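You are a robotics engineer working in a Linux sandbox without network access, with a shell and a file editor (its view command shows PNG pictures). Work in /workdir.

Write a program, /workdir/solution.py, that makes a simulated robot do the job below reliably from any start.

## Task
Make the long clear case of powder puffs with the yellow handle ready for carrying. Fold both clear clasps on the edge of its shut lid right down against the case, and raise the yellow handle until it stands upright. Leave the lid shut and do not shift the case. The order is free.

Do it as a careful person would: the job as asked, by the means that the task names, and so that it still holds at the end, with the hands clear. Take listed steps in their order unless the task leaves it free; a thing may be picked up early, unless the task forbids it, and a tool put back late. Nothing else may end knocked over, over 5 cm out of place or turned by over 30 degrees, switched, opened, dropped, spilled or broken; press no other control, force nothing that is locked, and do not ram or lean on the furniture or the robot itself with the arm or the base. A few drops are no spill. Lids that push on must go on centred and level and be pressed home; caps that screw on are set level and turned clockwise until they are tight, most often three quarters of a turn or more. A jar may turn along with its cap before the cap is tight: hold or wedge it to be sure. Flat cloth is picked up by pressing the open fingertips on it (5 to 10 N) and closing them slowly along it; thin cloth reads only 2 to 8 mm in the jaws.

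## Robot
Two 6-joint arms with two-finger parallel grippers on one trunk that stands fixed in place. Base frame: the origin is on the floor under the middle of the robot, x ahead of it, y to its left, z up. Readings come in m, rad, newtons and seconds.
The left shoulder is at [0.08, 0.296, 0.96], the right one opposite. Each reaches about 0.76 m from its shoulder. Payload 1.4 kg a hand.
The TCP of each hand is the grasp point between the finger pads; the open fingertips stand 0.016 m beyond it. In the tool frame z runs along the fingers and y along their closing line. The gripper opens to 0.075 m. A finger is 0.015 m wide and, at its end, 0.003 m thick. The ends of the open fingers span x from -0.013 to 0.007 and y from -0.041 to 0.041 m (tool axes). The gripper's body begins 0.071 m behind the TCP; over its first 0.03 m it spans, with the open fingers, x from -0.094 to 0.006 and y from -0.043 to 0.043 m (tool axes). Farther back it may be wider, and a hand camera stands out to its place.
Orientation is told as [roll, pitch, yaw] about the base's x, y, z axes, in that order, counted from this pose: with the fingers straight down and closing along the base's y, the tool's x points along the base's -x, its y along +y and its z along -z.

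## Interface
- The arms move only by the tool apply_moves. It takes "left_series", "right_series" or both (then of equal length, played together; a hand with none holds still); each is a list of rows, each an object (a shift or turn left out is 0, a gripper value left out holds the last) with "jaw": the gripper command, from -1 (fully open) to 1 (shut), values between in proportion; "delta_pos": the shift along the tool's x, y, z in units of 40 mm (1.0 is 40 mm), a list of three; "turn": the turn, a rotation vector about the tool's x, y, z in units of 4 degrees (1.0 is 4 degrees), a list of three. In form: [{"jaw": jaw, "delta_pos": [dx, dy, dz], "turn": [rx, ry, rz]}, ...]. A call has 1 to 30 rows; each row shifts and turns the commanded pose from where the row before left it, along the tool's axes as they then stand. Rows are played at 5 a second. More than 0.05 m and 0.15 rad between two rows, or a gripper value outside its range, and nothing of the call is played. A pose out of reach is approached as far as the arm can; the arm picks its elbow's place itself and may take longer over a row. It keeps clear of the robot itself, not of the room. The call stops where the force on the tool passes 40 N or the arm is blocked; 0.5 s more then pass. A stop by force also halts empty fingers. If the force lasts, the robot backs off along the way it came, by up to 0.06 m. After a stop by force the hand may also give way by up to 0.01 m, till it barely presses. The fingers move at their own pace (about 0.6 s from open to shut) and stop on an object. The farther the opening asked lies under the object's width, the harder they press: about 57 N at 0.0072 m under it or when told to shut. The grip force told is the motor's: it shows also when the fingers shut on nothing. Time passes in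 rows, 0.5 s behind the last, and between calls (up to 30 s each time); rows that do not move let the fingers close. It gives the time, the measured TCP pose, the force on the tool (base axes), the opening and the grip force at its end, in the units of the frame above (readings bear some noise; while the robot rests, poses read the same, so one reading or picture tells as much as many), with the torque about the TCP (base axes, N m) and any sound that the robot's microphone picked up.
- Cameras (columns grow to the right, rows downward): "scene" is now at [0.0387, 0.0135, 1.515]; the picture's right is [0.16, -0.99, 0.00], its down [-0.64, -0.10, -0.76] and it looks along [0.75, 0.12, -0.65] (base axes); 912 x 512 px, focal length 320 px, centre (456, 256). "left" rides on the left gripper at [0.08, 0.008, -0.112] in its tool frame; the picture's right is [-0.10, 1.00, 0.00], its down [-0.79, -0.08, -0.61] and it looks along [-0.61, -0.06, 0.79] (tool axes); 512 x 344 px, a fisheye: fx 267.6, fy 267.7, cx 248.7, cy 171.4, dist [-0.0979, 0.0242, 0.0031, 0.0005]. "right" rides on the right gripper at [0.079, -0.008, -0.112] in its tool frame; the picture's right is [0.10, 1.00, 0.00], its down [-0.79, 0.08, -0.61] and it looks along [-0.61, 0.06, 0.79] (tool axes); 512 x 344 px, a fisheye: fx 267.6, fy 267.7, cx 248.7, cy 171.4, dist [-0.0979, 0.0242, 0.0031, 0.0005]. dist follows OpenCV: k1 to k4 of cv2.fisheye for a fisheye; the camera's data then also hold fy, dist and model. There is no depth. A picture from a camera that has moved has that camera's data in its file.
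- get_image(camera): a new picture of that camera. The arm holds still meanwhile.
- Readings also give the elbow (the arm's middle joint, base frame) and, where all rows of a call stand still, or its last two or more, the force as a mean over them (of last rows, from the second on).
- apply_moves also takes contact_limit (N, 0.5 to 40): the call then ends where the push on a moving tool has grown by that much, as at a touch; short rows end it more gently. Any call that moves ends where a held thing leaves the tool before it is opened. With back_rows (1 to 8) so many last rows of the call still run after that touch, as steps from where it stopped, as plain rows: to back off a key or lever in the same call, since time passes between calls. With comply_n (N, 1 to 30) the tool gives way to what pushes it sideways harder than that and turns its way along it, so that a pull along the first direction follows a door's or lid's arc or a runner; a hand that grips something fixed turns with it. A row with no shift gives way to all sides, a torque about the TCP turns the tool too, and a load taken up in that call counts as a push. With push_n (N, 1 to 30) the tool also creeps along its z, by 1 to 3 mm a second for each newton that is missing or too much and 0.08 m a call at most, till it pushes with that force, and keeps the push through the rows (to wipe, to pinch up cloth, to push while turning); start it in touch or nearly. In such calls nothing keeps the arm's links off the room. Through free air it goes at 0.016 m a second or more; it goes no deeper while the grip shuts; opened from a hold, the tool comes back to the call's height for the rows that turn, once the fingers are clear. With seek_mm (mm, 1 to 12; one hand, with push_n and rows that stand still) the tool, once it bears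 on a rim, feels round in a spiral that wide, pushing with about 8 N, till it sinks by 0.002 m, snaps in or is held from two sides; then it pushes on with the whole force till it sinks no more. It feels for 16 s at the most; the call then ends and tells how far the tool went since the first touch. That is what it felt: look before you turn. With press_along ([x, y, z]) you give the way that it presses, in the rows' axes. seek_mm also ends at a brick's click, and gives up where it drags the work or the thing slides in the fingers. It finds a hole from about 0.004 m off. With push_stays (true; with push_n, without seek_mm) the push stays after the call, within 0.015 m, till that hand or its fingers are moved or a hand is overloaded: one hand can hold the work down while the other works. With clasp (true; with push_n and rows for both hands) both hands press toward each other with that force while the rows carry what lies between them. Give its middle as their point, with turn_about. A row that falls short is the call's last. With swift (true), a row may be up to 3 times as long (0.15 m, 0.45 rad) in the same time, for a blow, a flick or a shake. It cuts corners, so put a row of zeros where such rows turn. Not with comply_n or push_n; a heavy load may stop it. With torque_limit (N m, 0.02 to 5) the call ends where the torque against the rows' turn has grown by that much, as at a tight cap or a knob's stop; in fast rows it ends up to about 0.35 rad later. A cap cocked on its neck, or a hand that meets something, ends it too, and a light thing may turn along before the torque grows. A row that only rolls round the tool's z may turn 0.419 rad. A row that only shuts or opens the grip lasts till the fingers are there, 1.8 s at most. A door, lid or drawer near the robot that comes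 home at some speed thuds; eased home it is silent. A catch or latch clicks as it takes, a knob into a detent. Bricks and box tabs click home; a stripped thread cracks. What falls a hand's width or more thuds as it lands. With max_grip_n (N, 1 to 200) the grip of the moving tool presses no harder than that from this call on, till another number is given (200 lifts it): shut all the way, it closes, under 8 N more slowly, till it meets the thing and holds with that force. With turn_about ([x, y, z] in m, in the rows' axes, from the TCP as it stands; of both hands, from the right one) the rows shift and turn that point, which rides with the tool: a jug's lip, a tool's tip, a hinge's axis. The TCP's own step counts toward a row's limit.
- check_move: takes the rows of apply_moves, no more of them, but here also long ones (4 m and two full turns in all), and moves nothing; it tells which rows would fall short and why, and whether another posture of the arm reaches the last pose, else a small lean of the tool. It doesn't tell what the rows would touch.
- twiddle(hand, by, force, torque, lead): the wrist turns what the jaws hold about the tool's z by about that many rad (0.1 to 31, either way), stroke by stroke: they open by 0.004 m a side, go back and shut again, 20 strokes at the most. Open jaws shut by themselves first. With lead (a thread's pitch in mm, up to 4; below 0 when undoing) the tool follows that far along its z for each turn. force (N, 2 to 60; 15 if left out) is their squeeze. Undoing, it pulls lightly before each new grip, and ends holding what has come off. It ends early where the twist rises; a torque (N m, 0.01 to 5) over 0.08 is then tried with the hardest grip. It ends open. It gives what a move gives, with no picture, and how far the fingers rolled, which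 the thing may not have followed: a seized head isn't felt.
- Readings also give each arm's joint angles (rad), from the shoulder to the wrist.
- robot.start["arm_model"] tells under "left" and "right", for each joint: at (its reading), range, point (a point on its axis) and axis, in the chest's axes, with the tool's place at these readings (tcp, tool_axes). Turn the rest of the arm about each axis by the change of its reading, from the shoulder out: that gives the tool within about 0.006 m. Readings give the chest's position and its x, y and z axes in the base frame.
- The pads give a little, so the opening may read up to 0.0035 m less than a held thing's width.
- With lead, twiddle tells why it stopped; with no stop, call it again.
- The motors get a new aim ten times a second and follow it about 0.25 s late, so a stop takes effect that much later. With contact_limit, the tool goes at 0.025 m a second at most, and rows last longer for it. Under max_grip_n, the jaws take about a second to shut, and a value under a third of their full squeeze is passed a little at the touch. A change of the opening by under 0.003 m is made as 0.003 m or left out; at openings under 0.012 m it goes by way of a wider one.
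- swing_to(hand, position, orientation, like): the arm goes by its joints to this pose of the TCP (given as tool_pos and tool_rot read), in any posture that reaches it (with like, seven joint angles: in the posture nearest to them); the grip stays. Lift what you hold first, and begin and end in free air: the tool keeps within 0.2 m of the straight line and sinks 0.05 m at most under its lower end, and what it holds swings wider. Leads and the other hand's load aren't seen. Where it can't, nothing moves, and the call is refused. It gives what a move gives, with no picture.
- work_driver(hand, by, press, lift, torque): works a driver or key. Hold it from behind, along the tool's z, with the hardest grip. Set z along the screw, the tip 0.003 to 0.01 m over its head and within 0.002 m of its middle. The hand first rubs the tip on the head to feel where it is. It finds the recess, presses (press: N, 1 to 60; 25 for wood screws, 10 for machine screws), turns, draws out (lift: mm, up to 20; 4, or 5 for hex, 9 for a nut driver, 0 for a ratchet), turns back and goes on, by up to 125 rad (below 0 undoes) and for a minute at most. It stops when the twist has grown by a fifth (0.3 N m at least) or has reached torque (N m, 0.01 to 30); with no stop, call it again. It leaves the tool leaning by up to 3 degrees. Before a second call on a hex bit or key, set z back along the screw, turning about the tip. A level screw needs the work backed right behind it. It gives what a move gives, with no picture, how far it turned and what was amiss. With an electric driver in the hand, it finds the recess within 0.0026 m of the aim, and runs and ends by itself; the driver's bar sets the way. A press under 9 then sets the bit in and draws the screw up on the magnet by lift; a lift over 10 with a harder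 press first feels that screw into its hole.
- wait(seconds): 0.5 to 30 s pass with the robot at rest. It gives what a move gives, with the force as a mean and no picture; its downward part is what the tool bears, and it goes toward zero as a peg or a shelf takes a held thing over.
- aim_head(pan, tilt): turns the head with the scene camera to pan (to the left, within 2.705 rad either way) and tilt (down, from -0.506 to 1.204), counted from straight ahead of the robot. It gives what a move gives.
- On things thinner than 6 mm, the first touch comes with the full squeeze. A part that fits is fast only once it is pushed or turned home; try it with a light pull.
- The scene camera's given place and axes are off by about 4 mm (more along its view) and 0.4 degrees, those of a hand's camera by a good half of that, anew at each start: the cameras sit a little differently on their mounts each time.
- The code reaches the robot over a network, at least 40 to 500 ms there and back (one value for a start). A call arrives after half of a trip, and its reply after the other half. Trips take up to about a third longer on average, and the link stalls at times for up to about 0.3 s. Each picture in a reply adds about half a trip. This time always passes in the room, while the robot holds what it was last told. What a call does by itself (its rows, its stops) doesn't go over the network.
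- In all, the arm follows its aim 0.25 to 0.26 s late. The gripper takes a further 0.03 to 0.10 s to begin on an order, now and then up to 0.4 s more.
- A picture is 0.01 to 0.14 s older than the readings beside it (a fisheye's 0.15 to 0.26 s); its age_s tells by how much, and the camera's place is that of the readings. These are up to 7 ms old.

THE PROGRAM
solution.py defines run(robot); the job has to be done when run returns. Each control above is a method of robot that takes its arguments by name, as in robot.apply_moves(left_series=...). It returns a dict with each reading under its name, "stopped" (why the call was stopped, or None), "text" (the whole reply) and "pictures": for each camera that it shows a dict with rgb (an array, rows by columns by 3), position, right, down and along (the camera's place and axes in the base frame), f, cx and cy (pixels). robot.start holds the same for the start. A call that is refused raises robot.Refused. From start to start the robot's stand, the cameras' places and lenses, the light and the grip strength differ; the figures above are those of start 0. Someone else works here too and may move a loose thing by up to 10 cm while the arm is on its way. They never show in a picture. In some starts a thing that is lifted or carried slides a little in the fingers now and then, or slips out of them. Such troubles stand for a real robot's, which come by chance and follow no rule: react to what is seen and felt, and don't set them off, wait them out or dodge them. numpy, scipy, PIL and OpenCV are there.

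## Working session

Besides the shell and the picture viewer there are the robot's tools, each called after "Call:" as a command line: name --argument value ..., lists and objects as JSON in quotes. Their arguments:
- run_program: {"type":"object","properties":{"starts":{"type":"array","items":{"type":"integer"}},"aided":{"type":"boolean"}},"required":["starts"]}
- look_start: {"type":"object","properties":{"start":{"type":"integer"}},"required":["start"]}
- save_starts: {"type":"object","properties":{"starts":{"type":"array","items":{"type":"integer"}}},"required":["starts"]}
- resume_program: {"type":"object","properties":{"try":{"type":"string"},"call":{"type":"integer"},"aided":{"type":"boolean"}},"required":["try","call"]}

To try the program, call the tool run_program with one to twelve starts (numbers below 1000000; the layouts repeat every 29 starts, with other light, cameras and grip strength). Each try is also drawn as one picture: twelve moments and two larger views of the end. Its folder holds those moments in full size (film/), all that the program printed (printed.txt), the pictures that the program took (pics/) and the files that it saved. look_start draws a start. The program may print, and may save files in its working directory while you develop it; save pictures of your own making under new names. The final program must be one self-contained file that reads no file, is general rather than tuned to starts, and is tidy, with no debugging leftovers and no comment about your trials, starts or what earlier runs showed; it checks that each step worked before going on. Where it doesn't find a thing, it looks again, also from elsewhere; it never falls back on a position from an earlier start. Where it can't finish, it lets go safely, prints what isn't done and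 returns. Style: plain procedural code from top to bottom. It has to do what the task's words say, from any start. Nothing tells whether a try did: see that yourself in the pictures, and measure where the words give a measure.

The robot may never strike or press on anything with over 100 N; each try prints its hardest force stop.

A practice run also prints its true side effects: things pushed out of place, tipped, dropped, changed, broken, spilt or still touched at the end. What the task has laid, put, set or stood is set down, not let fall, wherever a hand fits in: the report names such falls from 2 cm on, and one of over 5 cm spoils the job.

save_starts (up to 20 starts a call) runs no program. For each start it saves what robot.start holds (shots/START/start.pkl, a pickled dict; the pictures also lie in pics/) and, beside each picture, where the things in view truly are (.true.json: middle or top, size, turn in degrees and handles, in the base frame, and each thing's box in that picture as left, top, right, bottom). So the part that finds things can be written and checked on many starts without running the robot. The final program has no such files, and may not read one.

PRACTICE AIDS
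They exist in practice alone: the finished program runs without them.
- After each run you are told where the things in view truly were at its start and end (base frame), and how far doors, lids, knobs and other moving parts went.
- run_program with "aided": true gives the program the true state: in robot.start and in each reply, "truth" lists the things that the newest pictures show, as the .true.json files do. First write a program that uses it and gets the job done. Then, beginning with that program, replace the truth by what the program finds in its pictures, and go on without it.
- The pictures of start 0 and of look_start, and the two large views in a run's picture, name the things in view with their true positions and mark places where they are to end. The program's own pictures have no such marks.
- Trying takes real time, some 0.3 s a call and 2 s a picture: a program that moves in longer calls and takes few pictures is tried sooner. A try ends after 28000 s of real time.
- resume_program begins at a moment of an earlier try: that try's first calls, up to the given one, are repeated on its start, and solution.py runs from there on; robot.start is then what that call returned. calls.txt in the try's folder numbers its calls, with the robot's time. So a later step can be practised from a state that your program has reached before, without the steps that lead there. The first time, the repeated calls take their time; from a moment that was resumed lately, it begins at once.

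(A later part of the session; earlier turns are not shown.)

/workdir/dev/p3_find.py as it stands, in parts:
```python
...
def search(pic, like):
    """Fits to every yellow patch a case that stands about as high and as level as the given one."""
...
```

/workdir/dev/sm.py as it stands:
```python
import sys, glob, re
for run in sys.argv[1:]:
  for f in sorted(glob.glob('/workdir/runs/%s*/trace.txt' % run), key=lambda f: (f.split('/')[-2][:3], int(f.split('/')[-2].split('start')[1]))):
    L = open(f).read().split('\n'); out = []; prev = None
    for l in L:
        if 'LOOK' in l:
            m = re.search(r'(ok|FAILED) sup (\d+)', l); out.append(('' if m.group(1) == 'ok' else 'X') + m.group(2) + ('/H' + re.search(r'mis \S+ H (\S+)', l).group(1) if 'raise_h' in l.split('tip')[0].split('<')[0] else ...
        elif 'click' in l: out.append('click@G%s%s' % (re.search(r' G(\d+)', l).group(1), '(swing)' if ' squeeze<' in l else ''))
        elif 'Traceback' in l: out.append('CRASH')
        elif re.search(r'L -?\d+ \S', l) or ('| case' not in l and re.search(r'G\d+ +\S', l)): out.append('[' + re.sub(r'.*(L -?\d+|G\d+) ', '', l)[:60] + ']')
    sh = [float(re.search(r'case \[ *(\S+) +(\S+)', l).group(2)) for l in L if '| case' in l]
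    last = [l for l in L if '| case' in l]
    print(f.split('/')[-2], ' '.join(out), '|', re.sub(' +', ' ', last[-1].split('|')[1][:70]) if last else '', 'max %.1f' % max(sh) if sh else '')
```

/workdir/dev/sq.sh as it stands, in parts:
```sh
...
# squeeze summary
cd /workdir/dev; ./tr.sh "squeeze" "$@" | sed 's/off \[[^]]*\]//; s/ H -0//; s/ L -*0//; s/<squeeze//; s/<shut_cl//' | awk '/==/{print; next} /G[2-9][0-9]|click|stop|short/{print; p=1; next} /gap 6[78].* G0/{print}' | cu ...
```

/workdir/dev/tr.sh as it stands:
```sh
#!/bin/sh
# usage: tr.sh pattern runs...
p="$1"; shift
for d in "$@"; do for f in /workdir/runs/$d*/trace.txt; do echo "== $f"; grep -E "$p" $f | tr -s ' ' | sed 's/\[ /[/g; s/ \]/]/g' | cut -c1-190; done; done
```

Call:
run_program --starts '[0,2,3,4]' --aided true

```text
start 0: the program ran to its end; ended at 149 s after 72 calls; force stops 0; side effects: none; picture: runs/026_start0/film.png
truly, at the start (base frame, m): carry handle middle [0.572, 0.148, 0.829], turned to -0.0 degrees (shut 0.0, open 90.0); stained powder puff middle [0.46, 0.207, 0.779]; powder puff middle [0.469, 0.198, 0.778]; powder puff middle [0.478, 0.196, 0.779]; powder puff middle [0.484, 0.191, 0.78]; powder puff middle [0.492, 0.174, 0.777]; powder puff middle [0.501, 0.172, 0.776]; powder puff middle [0.508, 0.167, 0.78]; powder puff middle [0.51, 0.157, 0.777]; powder puff middle [0.525, 0.154, 0.778]; puff case lid middle [0.552, 0.127, 0.822], turned to -0.0 degrees (shut 0.0, open 184.0); powder puff middle [0.525, 0.142, 0.777]; powder puff middle [0.543, 0.139, 0.779]; powder puff middle [0.543, 0.127, 0.777]; puff case middle [0.55, 0.125, 0.779], turned -45.0 degrees; powder puff middle [0.554, 0.115, 0.775]
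truly, at the end (base frame, m): left clasp middle [0.472, 0.141, 0.807], turned to -0.0 degrees (shut 0.0, open 100.0); right clasp middle [0.578, 0.038, 0.807], turned to -0.0 degrees (shut 0.0, open 100.0); carry handle middle [0.565, 0.131, 0.858], turned to 87.8 degrees (shut 0.0, open 90.0); stained powder puff middle [0.471, 0.209, 0.779]; powder puff middle [0.48, 0.2, 0.778]; powder puff middle [0.489, 0.198, 0.779]; powder puff middle [0.496, 0.193, 0.78]; powder compact lid middle [0.243, 0.685, 0.799], turned to 110.0 degrees (shut 0.0, open 125.0); powder puff middle [0.504, 0.177, 0.777]; powder compact middle [0.198, 0.651, 0.756], turned -53.0 degrees; powder puff middle [0.513, 0.174, 0.776]; powder puff middle [0.52, 0.169, 0.78]; powder puff middle [0.522, 0.159, 0.777]; powder puff middle [0.537, 0.156, 0.778]; powder puff middle [0.537, 0.144, 0.777]; puff case lid middle [0.564, 0.13, 0.822], turned to -0.0 degrees (shut 0.0, open 184.0)
truly, parts that move: carry handle turns from 0 (shut) to 90 (open) degrees: -0 at the start, -0 to 87.8 on the way, 87.8 at the end; puff case lid turns from 0 (shut) to 184 (open) degrees: -0 at the start, -0 to -0 on the way, -0 at the end; powder compact lid turns from 0 (shut) to 125 (open) degrees: 110 at the start, 110 to 110 on the way, 110 at the end; left clasp turns from 0 (shut) to 100 (open) degrees: 74.8 at the start, -0 to 74.8 on the way, -0 at the end; right clasp turns from 0 (shut) to 100 (open) degrees: 74.8 at the start, -0 to 74.8 on the way, -0 at the end
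Both clasps clicked shut and the handle stands upright.

start 2: the program ran to its end; ended at 134 s after 70 calls; force stops 0; side effects: none; picture: runs/026_start2/film.png
truly, at the start (base frame, m): left clasp middle [0.455, 0.065, 0.817], turned to 74.8 degrees (shut 0.0, open 100.0); right clasp middle [0.56, -0.04, 0.817], turned to 74.8 degrees (shut 0.0, open 100.0); carry handle middle [0.572, 0.077, 0.829], turned to -0.0 degrees (shut 0.0, open 90.0); stained powder puff middle [0.46, 0.136, 0.779]; powder puff middle [0.468, 0.128, 0.778]; powder puff middle [0.478, 0.125, 0.779]; powder puff middle [0.484, 0.12, 0.78]; powder puff middle [0.492, 0.104, 0.777]; powder puff middle [0.501, 0.101, 0.776]; powder puff middle [0.508, 0.096, 0.78]; powder puff middle [0.51, 0.086, 0.777]; powder puff middle [0.525, 0.084, 0.778]; puff case lid middle [0.552, 0.057, 0.822], turned to -0.0 degrees (shut 0.0, open 184.0); powder puff middle [0.525, 0.071, 0.777]; powder puff middle [0.543, 0.068, 0.779]; powder puff middle [0.543, 0.057, 0.777]
truly, at the end (base frame, m): left clasp middle [0.462, 0.069, 0.807], turned to -0.0 degrees (shut 0.0, open 100.0); right clasp middle [0.569, -0.034, 0.807], turned to -0.0 degrees (shut 0.0, open 100.0); carry handle middle [0.555, 0.059, 0.858], turned to 87.8 degrees (shut 0.0, open 90.0); powder compact lid middle [0.243, 0.614, 0.799], turned to 110.0 degrees (shut 0.0, open 125.0); stained powder puff middle [0.462, 0.136, 0.779]; powder puff middle [0.469, 0.129, 0.778]; powder puff middle [0.479, 0.127, 0.779]; powder puff middle [0.485, 0.121, 0.78]; powder puff middle [0.494, 0.104, 0.777]; powder puff middle [0.504, 0.102, 0.776]; powder puff middle [0.51, 0.097, 0.78]; powder puff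 middle [0.513, 0.087, 0.777]
truly, parts that move: left clasp turns from 0 (shut) to 100 (open) degrees: 74.8 at the start, -0 to 74.8 on the way, -0 at the end; right clasp turns from 0 (shut) to 100 (open) degrees: 74.8 at the start, -0 to 74.8 on the way, -0 at the end; carry handle turns from 0 (shut) to 90 (open) degrees: -0 at the start, -0 to 87.8 on the way, 87.8 at the end; puff case lid turns from 0 (shut) to 184 (open) degrees: -0 at the start, -0 to 0.2 on the way, -0 at the end; powder compact lid turns from 0 (shut) to 125 (open) degrees: 110 at the start, 110 to 110 on the way, 110 at the end
Both clasps clicked shut and the handle stands upright.

start 3: the program ran to its end; ended at 145 s after 70 calls; force stops 0; side effects: none; picture: runs/026_start3/film.png
truly, at the start (base frame, m): left clasp middle [0.455, 0.135, 0.817], turned to 74.8 degrees (shut 0.0, open 100.0); carry handle middle [0.572, 0.148, 0.829], turned to -0.0 degrees (shut 0.0, open 90.0); stained powder puff middle [0.46, 0.207, 0.779]; powder puff middle [0.469, 0.198, 0.778]; powder puff middle [0.478, 0.196, 0.779]; powder puff middle [0.484, 0.191, 0.78]; powder puff middle [0.492, 0.174, 0.777]; powder puff middle [0.501, 0.172, 0.776]; powder puff middle [0.508, 0.167, 0.78]; powder puff middle [0.51, 0.157, 0.777]; puff case lid middle [0.552, 0.127, 0.822], turned to -0.0 degrees (shut 0.0, open 184.0); powder puff middle [0.525, 0.154, 0.778]; powder puff middle [0.525, 0.142, 0.777]; powder puff middle [0.543, 0.139, 0.779]; powder puff middle [0.543, 0.127, 0.777]; puff case middle [0.55, 0.125, 0.779], turned -45.0 degrees
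truly, at the end (base frame, m): left clasp middle [0.462, 0.141, 0.807], turned to -0.0 degrees (shut 0.0, open 100.0); right clasp middle [0.568, 0.037, 0.807], turned to -0.0 degrees (shut 0.0, open 100.0); carry handle middle [0.555, 0.13, 0.858], turned to 87.7 degrees (shut 0.0, open 90.0); stained powder puff middle [0.462, 0.208, 0.779]; powder puff middle [0.471, 0.2, 0.778]; powder puff middle [0.48, 0.197, 0.779]; powder puff middle [0.486, 0.192, 0.78]; powder puff middle [0.495, 0.176, 0.777]; powder compact lid middle [0.243, 0.685, 0.799], turned to 110.0 degrees (shut 0.0, open 125.0); powder compact middle [0.198, 0.651, 0.756], turned -53.0 degrees; powder puff middle [0.504, 0.174, 0.776]; powder puff middle [0.51, 0.169, 0.78]; powder puff middle [0.513, 0.158, 0.777]; powder puff middle [0.528, 0.156, 0.778]; powder puff middle [0.528, 0.144, 0.777]; puff case lid middle [0.554, 0.129, 0.822], turned to -0.0 degrees (shut 0.0, open 184.0)
truly, parts that move: left clasp turns from 0 (shut) to 100 (open) degrees: 74.8 at the start, -0 to 74.8 on the way, -0 at the end; carry handle turns from 0 (shut) to 90 (open) degrees: -0 at the start, -0 to 87.7 on the way, 87.7 at the end; puff case lid turns from 0 (shut) to 184 (open) degrees: -0 at the start, -0 to -0 on the way, -0 at the end; powder compact lid turns from 0 (shut) to 125 (open) degrees: 110 at the start, 110 to 110 on the way, 110 at the end; right clasp turns from 0 (shut) to 100 (open) degrees: 74.8 at the start, -0 to 74.8 on the way, -0 at the end
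Both clasps clicked shut and the handle stands upright.

start 4: the program ran to its end; ended at 146 s after 82 calls; force stops 0; side effects: none; picture: runs/026_start4/film.png
truly, at the start (base frame, m): left clasp middle [0.42, 0.029, 0.817], turned to 74.8 degrees (shut 0.0, open 100.0); carry handle middle [0.537, 0.042, 0.829], turned to -0.0 degrees (shut 0.0, open 90.0); stained powder puff middle [0.425, 0.101, 0.779]; powder puff middle [0.433, 0.092, 0.778]; powder puff middle [0.443, 0.09, 0.779]; powder puff middle [0.449, 0.084, 0.78]; powder puff middle [0.457, 0.068, 0.777]; powder puff middle [0.466, 0.066, 0.776]; powder puff middle [0.472, 0.061, 0.78]; powder puff middle [0.475, 0.051, 0.777]; puff case lid middle [0.516, 0.021, 0.822], turned to -0.0 degrees (shut 0.0, open 184.0); powder puff middle [0.49, 0.048, 0.778]; powder puff middle [0.49, 0.036, 0.777]; powder puff middle [0.508, 0.032, 0.779]; powder puff middle [0.508, 0.021, 0.777]; puff case middle [0.514, 0.019, 0.779], turned -45.0 degrees
truly, at the end (base frame, m): left clasp middle [0.427, 0.034, 0.807], turned to -0.0 degrees (shut 0.0, open 100.0); right clasp middle [0.534, -0.068, 0.807], turned to -0.0 degrees (shut 0.0, open 100.0); carry handle middle [0.52, 0.025, 0.858], turned to 88.6 degrees (shut 0.0, open 90.0); powder compact lid middle [0.208, 0.579, 0.799], turned to 110.0 degrees (shut 0.0, open 125.0); powder compact middle [0.163, 0.544, 0.756], turned -53.0 degrees; stained powder puff middle [0.426, 0.101, 0.779]; powder puff middle [0.434, 0.093, 0.778]; powder puff middle [0.443, 0.091, 0.779]; powder puff middle [0.45, 0.086, 0.78]; powder puff middle [0.458, 0.07, 0.777]; swatch tile middle [0.042, 0.622, 0.753], turned -41.0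 degrees; powder puff middle [0.468, 0.067, 0.776]; powder puff middle [0.474, 0.062, 0.78]; powder puff middle [0.477, 0.052, 0.777]; locking flap middle [0.693, 0.385, 0.893], turned to -0.0 degrees (shut 0.0, open 100.0); powder puff middle [0.492, 0.05, 0.778]
truly, parts that move: left clasp turns from 0 (shut) to 100 (open) degrees: 74.8 at the start, -0 to 74.8 on the way, -0 at the end; carry handle turns from 0 (shut) to 90 (open) degrees: -0 at the start, -0 to 88.6 on the way, 88.6 at the end; puff case lid turns from 0 (shut) to 184 (open) degrees: -0 at the start, -0 to 0.2 on the way, -0 at the end; powder compact lid turns from 0 (shut) to 125 (open) degrees: 110 at the start, 110 to 110 on the way, 110 at the end; right clasp turns from 0 (shut) to 100 (open) degrees: 74.8 at the start, -0 to 74.8 on the way, -0 at the end; locking flap turns from 0 (shut) to 100 (open) degrees: -0 at the start, -0 to -0 on the way, -0 at the end
Both clasps clicked shut and the handle stands upright.
```

```bash
cd /workdir/dev && python3 sm.py 026 | cut -c1-300; ./tr.sh "genexp" 026 | sed 's/ H -0//; s/ L -*0//; s/move<<genexp//; s/gap [0-9.]* G[0-9]*//' | cut -c1-150
```

```text
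026_start0 96 85 71 click@G36(swing) 46 44 click@G35(swing) 45 40 41 36 38 37/H54 39/H84 37/H87 |  case [ 6.4 10.6 0. ] 0.8 H 88 C [-0. -0.] L -0 max 10.6
026_start2 95 83 74 click@G38(swing) 51 53 click@G38(swing) 43 42 37 38 41 38/H55 39/H85 38/H87 |  case [1.4 2.8 0. ] 1.2 H 88 C [-0. -0.] L -0 max 4.9
026_start3 98 84 69 click@G42(swing) 51 51 click@G33 49 39 38 39 41 40/H55 40/H84 41/H87 |  case [0. 2.8 0. ] 0.4 H 88 C [-0. -0.] L -0 max 3.5
026_start4 89 84 72 click@G43(swing) 50 51 click@G33(swing) 63 35 39 40 40 41/H56 42/H82 39/H87 |  case [0. 4.2 0. ] 1.6 H 89 C [-0. -0.] L -0 max 5.7
== /workdir/runs/026_start0/trace.txt
 11 t 18 r  tip [-82.4 -34.8 -11.6] off [0.1 -2.1 -0.6] F [-1. -7. 1.]  | case [-0.7 -0.7 0.] 0.0 C [24.7 74.8]
 12 t 22 r  tip [-81.7 -36.3 -25.4] off [0.8 -0.1 1.5] F [-0. -7. 2.]  | case [0. 0. 0.] 0.0 C [20.7 74.8]
 30 t 58 r  tip [68.7 -33. -11.5] off [-0.9 -0.9 -0.3] F [-2. -6. -0.]  | case [1.4 4.2 0.] 0.4 C [-0. 14.6]
 31 t 62 r  tip [70.7 -34.7 -24.] off [1.1 0.9 3.2] F [1. 2. 2.]  | case [1.4 4.2 0.] 0.4 C [-0. 11.2]
== /workdir/runs/026_start2/trace.txt
 10 t 15 r  tip [-82.1 -33.8 -11.4] off [0.4 -1.1 -0.4] F [-1. -5. 1.]  | case [0. 0. 0.] 0.0 C [11.2 74.8]
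 11 t 20 r  tip [-82.1 -36. -25.4] off [0.4 0.2 1.6] F [-0. -5. 2.]  | case [0. 0. 0.] 0.0 C [11.2 74.8]
 30 t 52 r  tip [69.9 -32.4 -10.1] off [0.4 0.3 0.8] F [-2. -7. 1.]  | case [0. 2.8 0.] 0.8 C [-0. 11.1]
 31 t 56 r  tip [70.2 -36.4 -25.7] off [0.7 -0.2 1.3] F [-3. -5. 2.]  | case [0. 2.8 0.] 0.8 C [-0. 11.1]
== /workdir/runs/026_start3/trace.txt
 10 t 18 r  tip [-82.7 -33.8 -11.5] off [-0.2 -1.1 -0.5] F [1. -6. 1.]  | case [0. 0. 0.] 0.0 C [11.2 74.8]
 11 t 22 r  tip [-82.9 -36.3 -24.8] off [-0.4 -0.1 2.2] F [0. -4. 3.]  | case [0. 0. 0.] 0.0 C [11.2 74.8]
 29 t 56 r  tip [69.4 -33.1 -10.5] off [-0.1 -0.5 0.4] F [-2. -8. 1.]  | case [0. 1.4 0.] 0.4 C [-0. 14.9]
 30 t 60 r  tip [69.6 -34.8 -22.9] off [0.1 1.4 4.1] F [-1. -6. 1.]  | case [0. 1.4 0.] 0.4 C [-0. 11.1]
== /workdir/runs/026_start4/trace.txt
 10 t 16 r  tip [-81.9 -31.2 -10.5] off [0.6 1.5 0.5] F [-1. -5. 0.]  | case [0. 0. 0.] 0.0 C [21.8 74.8]
 11 t 20 r  tip [-83.5 -35.2 -24.5] off [-1. 1. 2.5] F [2. -1. 2.]  | case [0. 0. 0.] 0.0 C [20.8 74.8]
 35 t 58 r  tip [69. -32.5 -9.4] off [-0.5 0.2 1.6] F [-0. -5. -0.]  | case [0. 2.8 0.] 0.8 C [-0. 23.6]
 36 t 63 r  tip [70.6 -34.4 -23.7] off [1.1 1.8 3.2] F [1. -0. 1.]  | case [0. 2.8 0.] 0.8 C [-0. 20.2]
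```

```bash
cd /workdir/dev && cat > sh.py <<'EOF'
import sys, glob, re, numpy as np
# where the case moved, by step
for run in sys.argv[1:]:
  for f in sorted(glob.glob('/workdir/runs/%s*/trace.txt' % run), key=lambda f: (f.split('/')[-2][:3], int(f.split('/')[-2].split('start')[1]))):
    last = np.zeros(3); out = []
    for l in open(f):
        m = re.search(r'case \[ *(\S+) +(\S+) +\S+ *\] (\S+)', l)
        if not m or 'LOOK' in l: continue
        p = np.array([float(x) for x in m.groups()]); w = re.search(r't *\d+ [lr] (\S+)', l).group(1)
        if np.linalg.norm((p-last)[:2]) > 1.6: out.append('%s:%s(%.0f,%.0f)' % (l.split()[0], w.replace('squeeze', 'sq').replace('<<genexp', '').replace('<shut_cl', '').replace('<lift_ha', 'H'), *(p-last)[:2]))
        last = p
    print(f.split('/')[-2], *out, '=>', last)
EOF
python3 sh.py 025 026 | cut -c1-260; ./tr.sh "squeeze" 026_start0 | sed 's/ H -0//; s/ L -*0//; s/<squeeze//; s/<shut_cl//' | head -15 | cut -c1-150
```

```text
025_start0 17:sq(1,4) 57:gripH(-1,2) 58:moveH(1,1) 85:move<settle(6,-1) 86:move<settle(2,-1) => [ 8.5  4.2 -0.4]
025_start1 16:press<sq(0,4) 40:grip<sq(-1,4) 42:sq(1,-2) => [0.7 2.1 1.2]
025_start2 57:moveH(1,4) => [2.1 6.4 0.8]
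025_start3 31:move(-1,3) 71:moveH(4,2) => [2.1 7.8 2.8]
025_start5 35:move(1,2) => [2.  5.  1.7]
025_start7 61:gripH(1,1) 62:moveH(4,5) => [4.2 8.5 0. ]
026_start0 17:press<sq(0,4) 18:sq(3,0) 58:gripH(1,2) 59:moveH(4,4) => [ 6.4 10.6  0.8]
026_start2 => [1.4 2.8 1.2]
026_start3 57:moveH(1,2) => [0.  2.8 0.4]
026_start4 15:grip<sq(0,4) 40:grip<sq(0,3) => [0.  4.2 1.6]
== /workdir/runs/026_start0/trace.txt
 13 t 26 r press tip [-82.7 -46.1 -40.6] off [-0.2 -9.9 -13.6] F [-1. -1. 23.] gap 68.8 G4 | case [0. 0. 0.] 0.0 C [20.6 74.8]
 14 t 32 r grip tip [-82.7 -43.6 -39.2] off [-0.2 -7.4 -12.2] F [-0. -2. 23.] gap 64.0 G16 | case [0. 0. 0.] 0.0 C [20.1 74.7]
 15 t 33 r grip tip [-82.7 -43.1 -38.9] off [-0.2 -6.9 -12.] F [-1. -3. 23.] gap 63.8 G34 | case [0. 0. 0.] 0.0 C [19.2 74.7]
 16 t 34 r grip tip [-82.6 -43. -38.9] off [-0.1 -6.9 -12.] F [-1. -3. 23.] gap 63.8 G33 | case [-0.7 0.7 0.] 0.0 C [19.2 74.7]
 17 t 35 r press tip [-82.9 -38. -39.8] off [-0.4 -1.8 -12.8] F [-1. -5. 23.] gap 60.6 G35 | case [-0.7 4.9 3.] 0.0 C [3.5 74.7]
 18 t 38 r squeeze tip [-80.1 -37.9 -40.7] off [2.4 -1.8 -13.7] F [-0. -3. 22.] gap 58.4 G36 | case [2.1 4.9 1.] 0.4 C [-0. 74.6] heard: click
 19 t 39 r grip tip [-80. -38.3 -41.2] off [2.5 -2.1 -14.2] F [1. -1. 22.] gap 58.8 G14 | case [1.4 4.2 0.] 0.4 C [-0. 74.6]
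 20 t 42 r press tip [-80.7 -30.4 -27.6] off [1.8 5.8 -0.6] F [0. -3. 6.] gap 58.8 G13 | case [1.4 4.2 0.] 0.4 C [-0. 74.6]
 21 t 43 r grip tip [-80. -31.3 -28.2] off [2.5 4.8 -1.3] F [0. -3. 6.] gap 61.6 G2 | case [1.4 4.2 0.] 0.4 C [-0. 74.6]
 22 t 45 r press tip [-80.5 -30. -25.] off [2. 6.2 2.] F [0. 4. 1.] gap 61.2 G1 | case [1.4 4.2 0.] 0.4 C [-0. 74.6]
 23 t 47 r grip tip [-79.8 -29.1 -24.1] off [2.7 7.1 2.9] F [0. -0. 0.] gap 68.2 G0 | case [1.4 4.2 0.] 0.4 C [-0. 74.6]
 32 t 66 r press tip [67.4 -43.7 -39.] off [-2.2 -8.1 -11.8] F [0. -1. 24.] gap 69.0 G5 | case [1.4 4.2 0.] 0.4 C [-0. 11.2]
 33 t 71 r grip tip [67.3 -41.1 -38.4] off [-2.3 -5.6 -11.2] F [-0. -3. 23.] gap 63.2 G17 | case [1.4 4.2 0.] 0.4 C [-0. 10.7]
 34 t 72 r grip tip [67.1 -40.9 -39.5] off [-2.5 -5.3 -12.3] F [-1. -8. 22.] gap 62.8 G34 | case [2.1 4.9 0.] 0.4 C [-0. 9.8]
```

Call:
run_program --starts '[9,10,11,12,13,14,15,16]' --aided true

```text
start 9: the program ran to its end; ended at 142 s after 71 calls; force stops 0; side effects: none; picture: runs/027_start9/film.png
truly, at the start (base frame, m): left clasp middle [0.42, 0.029, 0.817], turned to 74.8 degrees (shut 0.0, open 100.0); carry handle middle [0.537, 0.042, 0.829], turned to -0.0 degrees (shut 0.0, open 90.0); stained powder puff middle [0.425, 0.101, 0.779]; powder puff middle [0.433, 0.093, 0.778]; powder puff middle [0.443, 0.09, 0.779]; powder puff middle [0.449, 0.085, 0.78]; powder puff middle [0.457, 0.068, 0.777]; powder puff middle [0.472, 0.061, 0.78]; powder puff middle [0.475, 0.051, 0.777]; powder puff middle [0.49, 0.048, 0.778]; puff case lid middle [0.516, 0.021, 0.822], turned to -0.0 degrees (shut 0.0, open 184.0); powder puff middle [0.49, 0.036, 0.777]; powder puff middle [0.508, 0.033, 0.779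]; powder puff middle [0.508, 0.021, 0.777]; puff case middle [0.514, 0.019, 0.779], turned -45.0 degrees; powder puff middle [0.519, 0.009, 0.775]
truly, at the end (base frame, m): left clasp middle [0.43, 0.033, 0.807], turned to -0.0 degrees (shut 0.0, open 100.0); right clasp middle [0.536, -0.071, 0.807], turned to -0.0 degrees (shut 0.0, open 100.0); carry handle middle [0.522, 0.021, 0.858], turned to 89.2 degrees (shut 0.0, open 90.0); powder compact lid middle [0.208, 0.579, 0.799], turned to 110.0 degrees (shut 0.0, open 125.0); powder compact middle [0.162, 0.545, 0.756], turned -53.0 degrees; stained powder puff middle [0.43, 0.1, 0.779]; powder puff middle [0.438, 0.092, 0.778]; powder puff middle [0.448, 0.089, 0.779]; powder puff middle [0.454, 0.084, 0.78]; swatch tile middle [0.042, 0.622, 0.753], turned -41.0 degrees; powder puff middle [0.462, 0.068, 0.777]; powder puff middle [0.472, 0.065, 0.776]; powder puff middle [0.478, 0.06, 0.78]; locking flap middle [0.693, 0.385, 0.893], turned to -0.0 degrees (shut 0.0, open 100.0)
truly, parts that move: left clasp turns from 0 (shut) to 100 (open) degrees: 74.8 at the start, -0 to 74.8 on the way, -0 at the end; carry handle turns from 0 (shut) to 90 (open) degrees: -0 at the start, -0 to 89.2 on the way, 89.2 at the end; puff case lid turns from 0 (shut) to 184 (open) degrees: -0 at the start, -0 to -0 on the way, -0 at the end; powder compact lid turns from 0 (shut) to 125 (open) degrees: 110 at the start, 110 to 110 on the way, 110 at the end; right clasp turns from 0 (shut) to 100 (open) degrees: 74.8 at the start, -0 to 74.8 on the way, -0 at the end; locking flap turns from 0 (shut) to 100 (open) degrees: -0 at the start, -0 to -0 on the way, -0 at the end
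Both clasps clicked shut and the handle stands upright.

start 10: the program ran to its end; ended at 138 s after 76 calls; force stops 0; side effects: none; picture: runs/027_start10/film.png
truly, at the start (base frame, m): carry handle middle [0.572, 0.077, 0.829], turned to -0.0 degrees (shut 0.0, open 90.0); stained powder puff middle [0.46, 0.136, 0.779]; powder puff middle [0.468, 0.128, 0.778]; powder puff middle [0.478, 0.125, 0.779]; powder puff middle [0.484, 0.12, 0.78]; powder puff middle [0.492, 0.104, 0.777]; powder puff middle [0.508, 0.096, 0.78]; powder puff middle [0.51, 0.086, 0.777]; powder puff middle [0.525, 0.084, 0.778]; puff case lid middle [0.552, 0.057, 0.822], turned to -0.0 degrees (shut 0.0, open 184.0); powder puff middle [0.525, 0.071, 0.777]; powder puff middle [0.543, 0.068, 0.779]; powder puff middle [0.543, 0.057, 0.777]; puff case middle [0.55, 0.055, 0.779], turned -45.0 degrees; powder puff middle [0.554, 0.044, 0.775]; powder puff middle [0.562, 0.038, 0.778]
truly, at the end (base frame, m): left clasp middle [0.471, 0.083, 0.807], turned to -0.0 degrees (shut 0.0, open 100.0); right clasp middle [0.572, -0.025, 0.807], turned to -0.0 degrees (shut 0.0, open 100.0); carry handle middle [0.563, 0.068, 0.858], turned to 88.3 degrees (shut 0.0, open 90.0); powder compact lid middle [0.243, 0.614, 0.799], turned to 110.0 degrees (shut 0.0, open 125.0); powder compact middle [0.198, 0.58, 0.756], turned -53.0 degrees; stained powder puff middle [0.491, 0.163, 0.779]; powder puff middle [0.502, 0.161, 0.778]; powder puff middle [0.505, 0.152, 0.779]; powder puff middle [0.511, 0.145, 0.78]; powder puff middle [0.509, 0.12, 0.778]; swatch tile middle [0.078, 0.658, 0.753], turned -41.0 degrees; powder puff middle [0.522, 0.121,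 0.776]; powder puff middle [0.528, 0.116, 0.78]; powder puff middle [0.529, 0.104, 0.777]
truly, parts that move: carry handle turns from 0 (shut) to 90 (open) degrees: -0 at the start, -0 to 88.3 on the way, 88.3 at the end; puff case lid turns from 0 (shut) to 184 (open) degrees: -0 at the start, -0 to 0.3 on the way, -0 at the end; powder compact lid turns from 0 (shut) to 125 (open) degrees: 110 at the start, 110 to 110 on the way, 110 at the end; left clasp turns from 0 (shut) to 100 (open) degrees: 74.8 at the start, 0 to 74.8 on the way, -0 at the end; right clasp turns from 0 (shut) to 100 (open) degrees: 74.8 at the start, -0 to 74.8 on the way, -0 at the end
Both clasps clicked shut and the handle stands upright.

start 11: the program ran to its end; ended at 138 s after 76 calls; force stops 0; side effects: none; picture: runs/027_start11/film.png
truly, at the start (base frame, m): carry handle middle [0.537, 0.042, 0.829], turned to -0.0 degrees (shut 0.0, open 90.0); stained powder puff middle [0.425, 0.101, 0.779]; powder puff middle [0.433, 0.092, 0.778]; powder puff middle [0.443, 0.09, 0.779]; powder puff middle [0.449, 0.084, 0.78]; powder puff middle [0.457, 0.068, 0.777]; powder puff middle [0.472, 0.061, 0.78]; puff case lid middle [0.516, 0.021, 0.822], turned to -0.0 degrees (shut 0.0, open 184.0); powder puff middle [0.475, 0.051, 0.777]; powder puff middle [0.49, 0.048, 0.778]; powder puff middle [0.49, 0.036, 0.777]; powder puff middle [0.508, 0.021, 0.777]; powder puff middle [0.519, 0.008, 0.775]; powder puff middle [0.531, -0.007, 0.777]; powder puff middle [0.508, 0.032, 0.779]; powder puff middle [0.527, 0.003, 0.778]
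truly, at the end (base frame, m): left clasp middle [0.43, 0.034, 0.807], turned to -0.0 degrees (shut 0.0, open 100.0); right clasp middle [0.537, -0.068, 0.807], turned to -0.0 degrees (shut 0.0, open 100.0); carry handle middle [0.522, 0.024, 0.858], turned to 89.1 degrees (shut 0.0, open 90.0); powder compact lid middle [0.208, 0.579, 0.799], turned to 110.0 degrees (shut 0.0, open 125.0); powder compact middle [0.163, 0.544, 0.756], turned -53.0 degrees; stained powder puff middle [0.429, 0.101, 0.779]; powder puff middle [0.437, 0.092, 0.778]; powder puff middle [0.446, 0.09, 0.779]; powder puff middle [0.453, 0.085, 0.78]; powder puff middle [0.461, 0.069, 0.777]; powder puff middle [0.471, 0.067, 0.776]; powder puff middle [0.477, 0.062, 0.78]; locking flap middle [0.693, 0.385, 0.893], turned to -0.0 degrees (shut 0.0, open 100.0)
truly, parts that move: carry handle turns from 0 (shut) to 90 (open) degrees: -0 at the start, -0 to 89.1 on the way, 89.1 at the end; puff case lid turns from 0 (shut) to 184 (open) degrees: -0 at the start, -0 to -0 on the way, -0 at the end; powder compact lid turns from 0 (shut) to 125 (open) degrees: 110 at the start, 110 to 110 on the way, 110 at the end; left clasp turns from 0 (shut) to 100 (open) degrees: 74.8 at the start, -0 to 74.8 on the way, -0 at the end; right clasp turns from 0 (shut) to 100 (open) degrees: 74.8 at the start, -0 to 74.8 on the way, -0 at the end; locking flap turns from 0 (shut) to 100 (open) degrees: -0 at the start, -0 to -0 on the way, -0 at the end
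Both clasps clicked shut and the handle stands upright.

start 12: the program ran to its end; ended at 167 s after 81 calls; force stops 0; side effects: none; picture: runs/027_start12/film.png
truly, at the start (base frame, m): left clasp middle [0.455, 0.065, 0.817], turned to 74.8 degrees (shut 0.0, open 100.0); carry handle middle [0.572, 0.077, 0.829], turned to -0.0 degrees (shut 0.0, open 90.0); stained powder puff middle [0.46, 0.136, 0.779]; powder puff middle [0.468, 0.128, 0.778]; powder puff middle [0.478, 0.125, 0.779]; powder puff middle [0.484, 0.12, 0.78]; powder puff middle [0.492, 0.104, 0.777]; powder puff middle [0.501, 0.101, 0.776]; powder puff middle [0.508, 0.096, 0.78]; powder puff middle [0.51, 0.086, 0.777]; powder puff middle [0.525, 0.084, 0.778]; puff case lid middle [0.552, 0.057, 0.822], turned to -0.0 degrees (shut 0.0, open 184.0); powder puff middle [0.525, 0.071, 0.777]; powder puff middle [0.543, 0.068, 0.779]; powder puff middle [0.543, 0.057, 0.777]; puff case middle [0.55, 0.055, 0.779], turned -45.0 degrees
truly, at the end (base frame, m): left clasp middle [0.479, 0.079, 0.807], turned to -0.0 degrees (shut 0.0, open 100.0); right clasp middle [0.584, -0.026, 0.807], turned to -0.0 degrees (shut 0.0, open 100.0); carry handle middle [0.571, 0.066, 0.858], turned to 91.2 degrees (shut 0.0, open 90.0); powder compact lid middle [0.243, 0.614, 0.799], turned to 110.0 degrees (shut 0.0, open 125.0); powder compact middle [0.198, 0.58, 0.756], turned -53.0 degrees; stained powder puff middle [0.5, 0.163, 0.779]; powder puff middle [0.507, 0.156, 0.779]; powder puff middle [0.511, 0.148, 0.779]; powder puff middle [0.517, 0.143, 0.78]; powder puff middle [0.516, 0.118, 0.778]; powder puff middle [0.528, 0.118, 0.776]; powder puff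 middle [0.535, 0.114, 0.78]; powder puff middle [0.535, 0.101, 0.777]
truly, parts that move: left clasp turns from 0 (shut) to 100 (open) degrees: 74.8 at the start, -0 to 74.8 on the way, -0 at the end; carry handle turns from 0 (shut) to 90 (open) degrees: -0 at the start, -0 to 91.2 on the way, 91.2 at the end; puff case lid turns from 0 (shut) to 184 (open) degrees: -0 at the start, -0 to -0 on the way, -0 at the end; powder compact lid turns from 0 (shut) to 125 (open) degrees: 110 at the start, 110 to 110 on the way, 110 at the end; right clasp turns from 0 (shut) to 100 (open) degrees: 74.8 at the start, -0 to 74.8 on the way, -0 at the end
Both clasps clicked shut and the handle stands upright.

start 13: the program ran to its end; ended at 154 s after 82 calls; force stops 0; side effects: none; picture: runs/027_start13/film.png
truly, at the start (base frame, m): left clasp middle [0.42, 0.029, 0.817], turned to 74.8 degrees (shut 0.0, open 100.0); carry handle middle [0.537, 0.042, 0.829], turned to -0.0 degrees (shut 0.0, open 90.0); stained powder puff middle [0.425, 0.101, 0.779]; powder puff middle [0.433, 0.092, 0.778]; powder puff middle [0.443, 0.09, 0.779]; powder puff middle [0.449, 0.084, 0.78]; powder puff middle [0.457, 0.068, 0.777]; puff case lid middle [0.516, 0.021, 0.822], turned to -0.0 degrees (shut 0.0, open 184.0); powder puff middle [0.466, 0.066, 0.776]; powder puff middle [0.472, 0.061, 0.78]; powder puff middle [0.475, 0.051, 0.777]; powder puff middle [0.535, -0.014, 0.776]; powder puff middle [0.531, -0.007, 0.777]; stained powder puff middle [0.548, -0.022, 0.777]; powder puff middle [0.527, 0.003, 0.778]; powder puff middle [0.519, 0.008, 0.775]
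truly, at the end (base frame, m): left clasp middle [0.427, 0.033, 0.807], turned to -0.0 degrees (shut 0.0, open 100.0); right clasp middle [0.533, -0.07, 0.807], turned to -0.0 degrees (shut 0.0, open 100.0); carry handle middle [0.52, 0.022, 0.858], turned to 88.1 degrees (shut 0.0, open 90.0); powder compact lid middle [0.208, 0.579, 0.799], turned to 110.0 degrees (shut 0.0, open 125.0); powder compact middle [0.163, 0.544, 0.756], turned -53.0 degrees; stained powder puff middle [0.427, 0.1, 0.779]; powder puff middle [0.435, 0.091, 0.778]; powder puff middle [0.444, 0.089, 0.779]; powder puff middle [0.451, 0.084, 0.78]; powder puff middle [0.459, 0.068, 0.777]; powder puff middle [0.468, 0.065, 0.776]; powder puff middle [0.475, 0.06, 0.78]; powder puff middle [0.477, 0.05, 0.777]; locking flap middle [0.693, 0.385, 0.893], turned to -0.0 degrees (shut 0.0, open 100.0)
truly, parts that move: left clasp turns from 0 (shut) to 100 (open) degrees: 74.8 at the start, -0 to 74.8 on the way, -0 at the end; carry handle turns from 0 (shut) to 90 (open) degrees: -0 at the start, -0 to 88.1 on the way, 88.1 at the end; puff case lid turns from 0 (shut) to 184 (open) degrees: -0 at the start, -0 to -0 on the way, -0 at the end; powder compact lid turns from 0 (shut) to 125 (open) degrees: 110 at the start, 110 to 110 on the way, 110 at the end; right clasp turns from 0 (shut) to 100 (open) degrees: 74.8 at the start, -0 to 74.8 on the way, -0 at the end; locking flap turns from 0 (shut) to 100 (open) degrees: -0 at the start, -0 to -0 on the way, -0 at the end
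Both clasps clicked shut and the handle stands upright.

start 14: the program ran to its end; ended at 140 s after 72 calls; force stops 0; side effects: none; picture: runs/027_start14/film.png
truly, at the start (base frame, m): left clasp middle [0.455, 0.065, 0.817], turned to 74.8 degrees (shut 0.0, open 100.0); carry handle middle [0.572, 0.077, 0.829], turned to -0.0 degrees (shut 0.0, open 90.0); stained powder puff middle [0.46, 0.136, 0.779]; powder puff middle [0.469, 0.128, 0.778]; powder puff middle [0.478, 0.125, 0.779]; powder puff middle [0.484, 0.12, 0.78]; powder puff middle [0.492, 0.104, 0.777]; powder puff middle [0.501, 0.101, 0.776]; powder puff middle [0.508, 0.096, 0.78]; powder puff middle [0.51, 0.086, 0.777]; powder puff middle [0.525, 0.083, 0.778]; puff case lid middle [0.552, 0.057, 0.822], turned to -0.0 degrees (shut 0.0, open 184.0); powder puff middle [0.525, 0.071, 0.777]; powder puff middle [0.543, 0.068, 0.779]; powder puff middle [0.543, 0.056, 0.777]; puff case middle [0.55, 0.055, 0.779], turned -45.0 degrees
truly, at the end (base frame, m): left clasp middle [0.468, 0.072, 0.807], turned to -0.0 degrees (shut 0.0, open 100.0); right clasp middle [0.571, -0.034, 0.807], turned to -0.0 degrees (shut 0.0, open 100.0); carry handle middle [0.56, 0.059, 0.858], turned to 88.2 degrees (shut 0.0, open 90.0); powder compact lid middle [0.243, 0.614, 0.799], turned to 110.0 degrees (shut 0.0, open 125.0); powder compact middle [0.198, 0.58, 0.756], turned -53.0 degrees; stained powder puff middle [0.47, 0.139, 0.779]; powder puff middle [0.478, 0.131, 0.778]; powder puff middle [0.487, 0.128, 0.779]; powder puff middle [0.493, 0.123, 0.78]; swatch tile middle [0.078, 0.658, 0.753], turned -41.0 degrees; powder puff middle [0.501, 0.106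, 0.777]; powder puff middle [0.51, 0.104, 0.776]; powder puff middle [0.516, 0.099, 0.78]; powder puff middle [0.519, 0.088, 0.777]
truly, parts that move: left clasp turns from 0 (shut) to 100 (open) degrees: 74.8 at the start, -0 to 74.8 on the way, -0 at the end; carry handle turns from 0 (shut) to 90 (open) degrees: -0 at the start, -0 to 88.2 on the way, 88.2 at the end; puff case lid turns from 0 (shut) to 184 (open) degrees: -0 at the start, -0 to 0.1 on the way, -0 at the end; powder compact lid turns from 0 (shut) to 125 (open) degrees: 110 at the start, 110 to 110 on the way, 110 at the end; right clasp turns from 0 (shut) to 100 (open) degrees: 74.8 at the start, -0 to 74.8 on the way, -0 at the end
Both clasps clicked shut and the handle stands upright.

start 15: the program ran to its end; ended at 166 s after 76 calls; force stops 0; side effects: none; picture: runs/027_start15/film.png
truly, at the start (base frame, m): left clasp middle [0.42, 0.029, 0.817], turned to 74.8 degrees (shut 0.0, open 100.0); right clasp middle [0.524, -0.075, 0.817], turned to 74.8 degrees (shut 0.0, open 100.0); carry handle middle [0.537, 0.042, 0.829], turned to -0.0 degrees (shut 0.0, open 90.0); stained powder puff middle [0.425, 0.101, 0.779]; powder puff middle [0.433, 0.092, 0.778]; powder puff middle [0.443, 0.09, 0.779]; powder puff middle [0.449, 0.084, 0.78]; powder puff middle [0.457, 0.068, 0.777]; powder puff middle [0.466, 0.066, 0.776]; powder puff middle [0.472, 0.061, 0.78]; powder puff middle [0.475, 0.051, 0.777]; puff case lid middle [0.516, 0.021, 0.822], turned to -0.0 degrees (shut 0.0, open 184.0); powder puff middle [0.49, 0.048, 0.778]; powder puff middle [0.49, 0.036, 0.777]; powder puff middle [0.508, 0.032, 0.779]; powder puff middle [0.508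, 0.021, 0.777]
truly, at the end (base frame, m): left clasp middle [0.426, 0.034, 0.807], turned to -0.0 degrees (shut 0.0, open 100.0); right clasp middle [0.531, -0.071, 0.807], turned to -0.0 degrees (shut 0.0, open 100.0); carry handle middle [0.519, 0.022, 0.858], turned to 88.4 degrees (shut 0.0, open 90.0); stained powder puff middle [0.427, 0.101, 0.779]; powder puff middle [0.435, 0.093, 0.778]; powder puff middle [0.445, 0.091, 0.779]; powder puff middle [0.451, 0.085, 0.78]; powder puff middle [0.459, 0.069, 0.777]; powder puff middle [0.468, 0.066, 0.776]; powder puff middle [0.475, 0.061, 0.78]; locking flap middle [0.693, 0.385, 0.893], turned to -0.0 degrees (shut 0.0, open 100.0)
truly, parts that move: left clasp turns from 0 (shut) to 100 (open) degrees: 74.8 at the start, -0 to 74.8 on the way, -0 at the end; right clasp turns from 0 (shut) to 100 (open) degrees: 74.8 at the start, -0 to 74.8 on the way, -0 at the end; carry handle turns from 0 (shut) to 90 (open) degrees: -0 at the start, -0 to 88.4 on the way, 88.4 at the end; puff case lid turns from 0 (shut) to 184 (open) degrees: -0 at the start, -0 to 0.1 on the way, -0 at the end; powder compact lid turns from 0 (shut) to 125 (open) degrees: 110 at the start, 110 to 110 on the way, 110 at the end; locking flap turns from 0 (shut) to 100 (open) degrees: -0 at the start, -0 to -0 on the way, -0 at the end
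Both clasps clicked shut and the handle stands upright.

start 16: the program ran to its end; ended at 134 s after 72 calls; force stops 0; side effects: none; picture: runs/027_start16/film.png
truly, at the start (base frame, m): left clasp middle [0.455, 0.065, 0.817], turned to 74.8 degrees (shut 0.0, open 100.0); right clasp middle [0.56, -0.04, 0.817], turned to 74.8 degrees (shut 0.0, open 100.0); carry handle middle [0.572, 0.077, 0.829], turned to -0.0 degrees (shut 0.0, open 90.0); stained powder puff middle [0.46, 0.136, 0.779]; powder puff middle [0.468, 0.128, 0.778]; powder puff middle [0.478, 0.125, 0.779]; powder puff middle [0.484, 0.12, 0.78]; powder puff middle [0.492, 0.104, 0.777]; powder puff middle [0.501, 0.101, 0.776]; powder puff middle [0.508, 0.096, 0.78]; powder puff middle [0.51, 0.086, 0.777]; powder puff middle [0.525, 0.084, 0.778]; puff case lid middle [0.552, 0.057, 0.822], turned to -0.0 degrees (shut 0.0, open 184.0); powder puff middle [0.525, 0.071, 0.777]; powder puff middle [0.543, 0.068, 0.779]; powder puff middle [0.543, 0.057, 0.777]
truly, at the end (base frame, m): left clasp middle [0.463, 0.07, 0.807], turned to -0.0 degrees (shut 0.0, open 100.0); right clasp middle [0.568, -0.034, 0.807], turned to -0.0 degrees (shut 0.0, open 100.0); carry handle middle [0.556, 0.059, 0.858], turned to 87.3 degrees (shut 0.0, open 90.0); powder compact lid middle [0.243, 0.614, 0.799], turned to 110.0 degrees (shut 0.0, open 125.0); powder compact middle [0.198, 0.58, 0.756], turned -53.0 degrees; stained powder puff middle [0.463, 0.137, 0.779]; powder puff middle [0.471, 0.129, 0.778]; powder puff middle [0.481, 0.126, 0.779]; powder puff middle [0.487, 0.121, 0.78]; powder puff middle [0.495, 0.105, 0.777]; swatch tile middle [0.078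, 0.658, 0.753], turned -41.0 degrees; powder puff middle [0.504, 0.102, 0.776]; powder puff middle [0.511, 0.098, 0.78]; powder puff middle [0.513, 0.087, 0.777]
truly, parts that move: left clasp turns from 0 (shut) to 100 (open) degrees: 74.8 at the start, -0 to 74.8 on the way, -0 at the end; right clasp turns from 0 (shut) to 100 (open) degrees: 74.8 at the start, -0 to 74.8 on the way, -0 at the end; carry handle turns from 0 (shut) to 90 (open) degrees: -0 at the start, -0 to 87.3 on the way, 87.3 at the end; puff case lid turns from 0 (shut) to 184 (open) degrees: -0 at the start, -0 to -0 on the way, -0 at the end; powder compact lid turns from 0 (shut) to 125 (open) degrees: 110 at the start, 110 to 110 on the way, 110 at the end
Both clasps clicked shut and the handle stands upright.
```

```bash
cd /workdir/dev; python3 sm.py 027 | cut -c1-300; python3 sh.py 027 | cut -c1-260
```

```text
027_start9 86 75 66 click@G35(swing) 49 46 click@G42(swing) 43 34 40 40 40 36/H54 36/H88 |  case [4.2 4.2 0. ] 0.4 H 89 C [-0. -0.] L -0 max 4.2
027_start10 89 80 66 click@G10(swing) 51 47 click@G40(swing) 40 39 37 37 37 35/H54 37/H85 35/H87 |  case [ 0.7 14.8 0. ] -2.0 H 88 C [-0. -0.] L -0 max 14.8
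027_start11 83 78 68 click@G38(swing) 51 50 click@G33(swing) 61 37 38 44 39 42/H55 42/H85 42/H88 |  case [2.8 5.7 0. ] 1.6 H 89 C [-0. -0.] L -0 max 5.7
027_start12 89 74 64 click@G19 51 51 click@G37(swing) 46 38 39 37 42 42/H56 41/H83 38/H90 |  case [ 7.1 19.8 0. ] 0.0 H 91 C [-0. -0.] L -0 max 19.8
027_start13 87 80 66 click@G32(swing) 52 51 click@G33(swing) 53 37 38 39 37 [stopped in row 2 (left hand): the held thing left the tool; ] 37/H56 37/H83 38/H87 |  case [2.1 2.1 0. ] 0.8 H 88 C [-0. -0.] L -0 max 3.5
027_start14 86 80 69 click@G40(swing) 48 50 click@G38(swing) 48 38 38 37 41 38/H54 38/H88 |  case [4.9 6.4 0. ] -0.8 H 88 C [-0. -0.] L -0 max 6.4
027_start15 85 81 68 click@G31(swing) 49 50 click@G33(swing) 46 40 42 38 40 40/H55 42/H85 39/H88 |  case [2.1 2.1 0. ] 0.0 H 88 C [-0. -0.] L -0 max 4.2
027_start16 88 74 67 click@G36(swing) 50 46 click@G37(swing) 46 39 40 32 41 37/H53 37/H87 |  case [1.4 2.8 0. ] 0.4 H 87 C [-0. -0.] L -0 max 2.8
027_start9 16:grip<sq(1,2) 61:gripH(1,-2) 62:moveH(4,3) => [4.2 4.2 0.4]
027_start10 16:press<sq(0,4) 23:sq(0,11) 24:grip<sq(-1,-4) 63:moveH(2,5) => [ 0.7 14.8 -2. ]
027_start11 17:press<sq(1,2) 62:moveH(2,1) => [2.8 5.7 1.6]
027_start12 15:grip<sq(0,4) 17:sq(-1,-2) 22:press<sq(-1,9) 23:grip<sq(1,2) 68:moveH(6,2) => [ 7.1 19.8  0. ]
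027_start13 => [2.1 2.1 0.8]
027_start14 16:grip<sq(1,2) 37:grip<sq(1,2) 63:moveH(4,4) => [ 4.9  6.4 -0.8]
027_start15 16:press<sq(0,3) 17:sq(1,-2) => [2.1 2.1 0. ]
027_start16 17:grip<sq(0,3) 19:sq(-1,-2) => [1.4 2.8 0.4]
```

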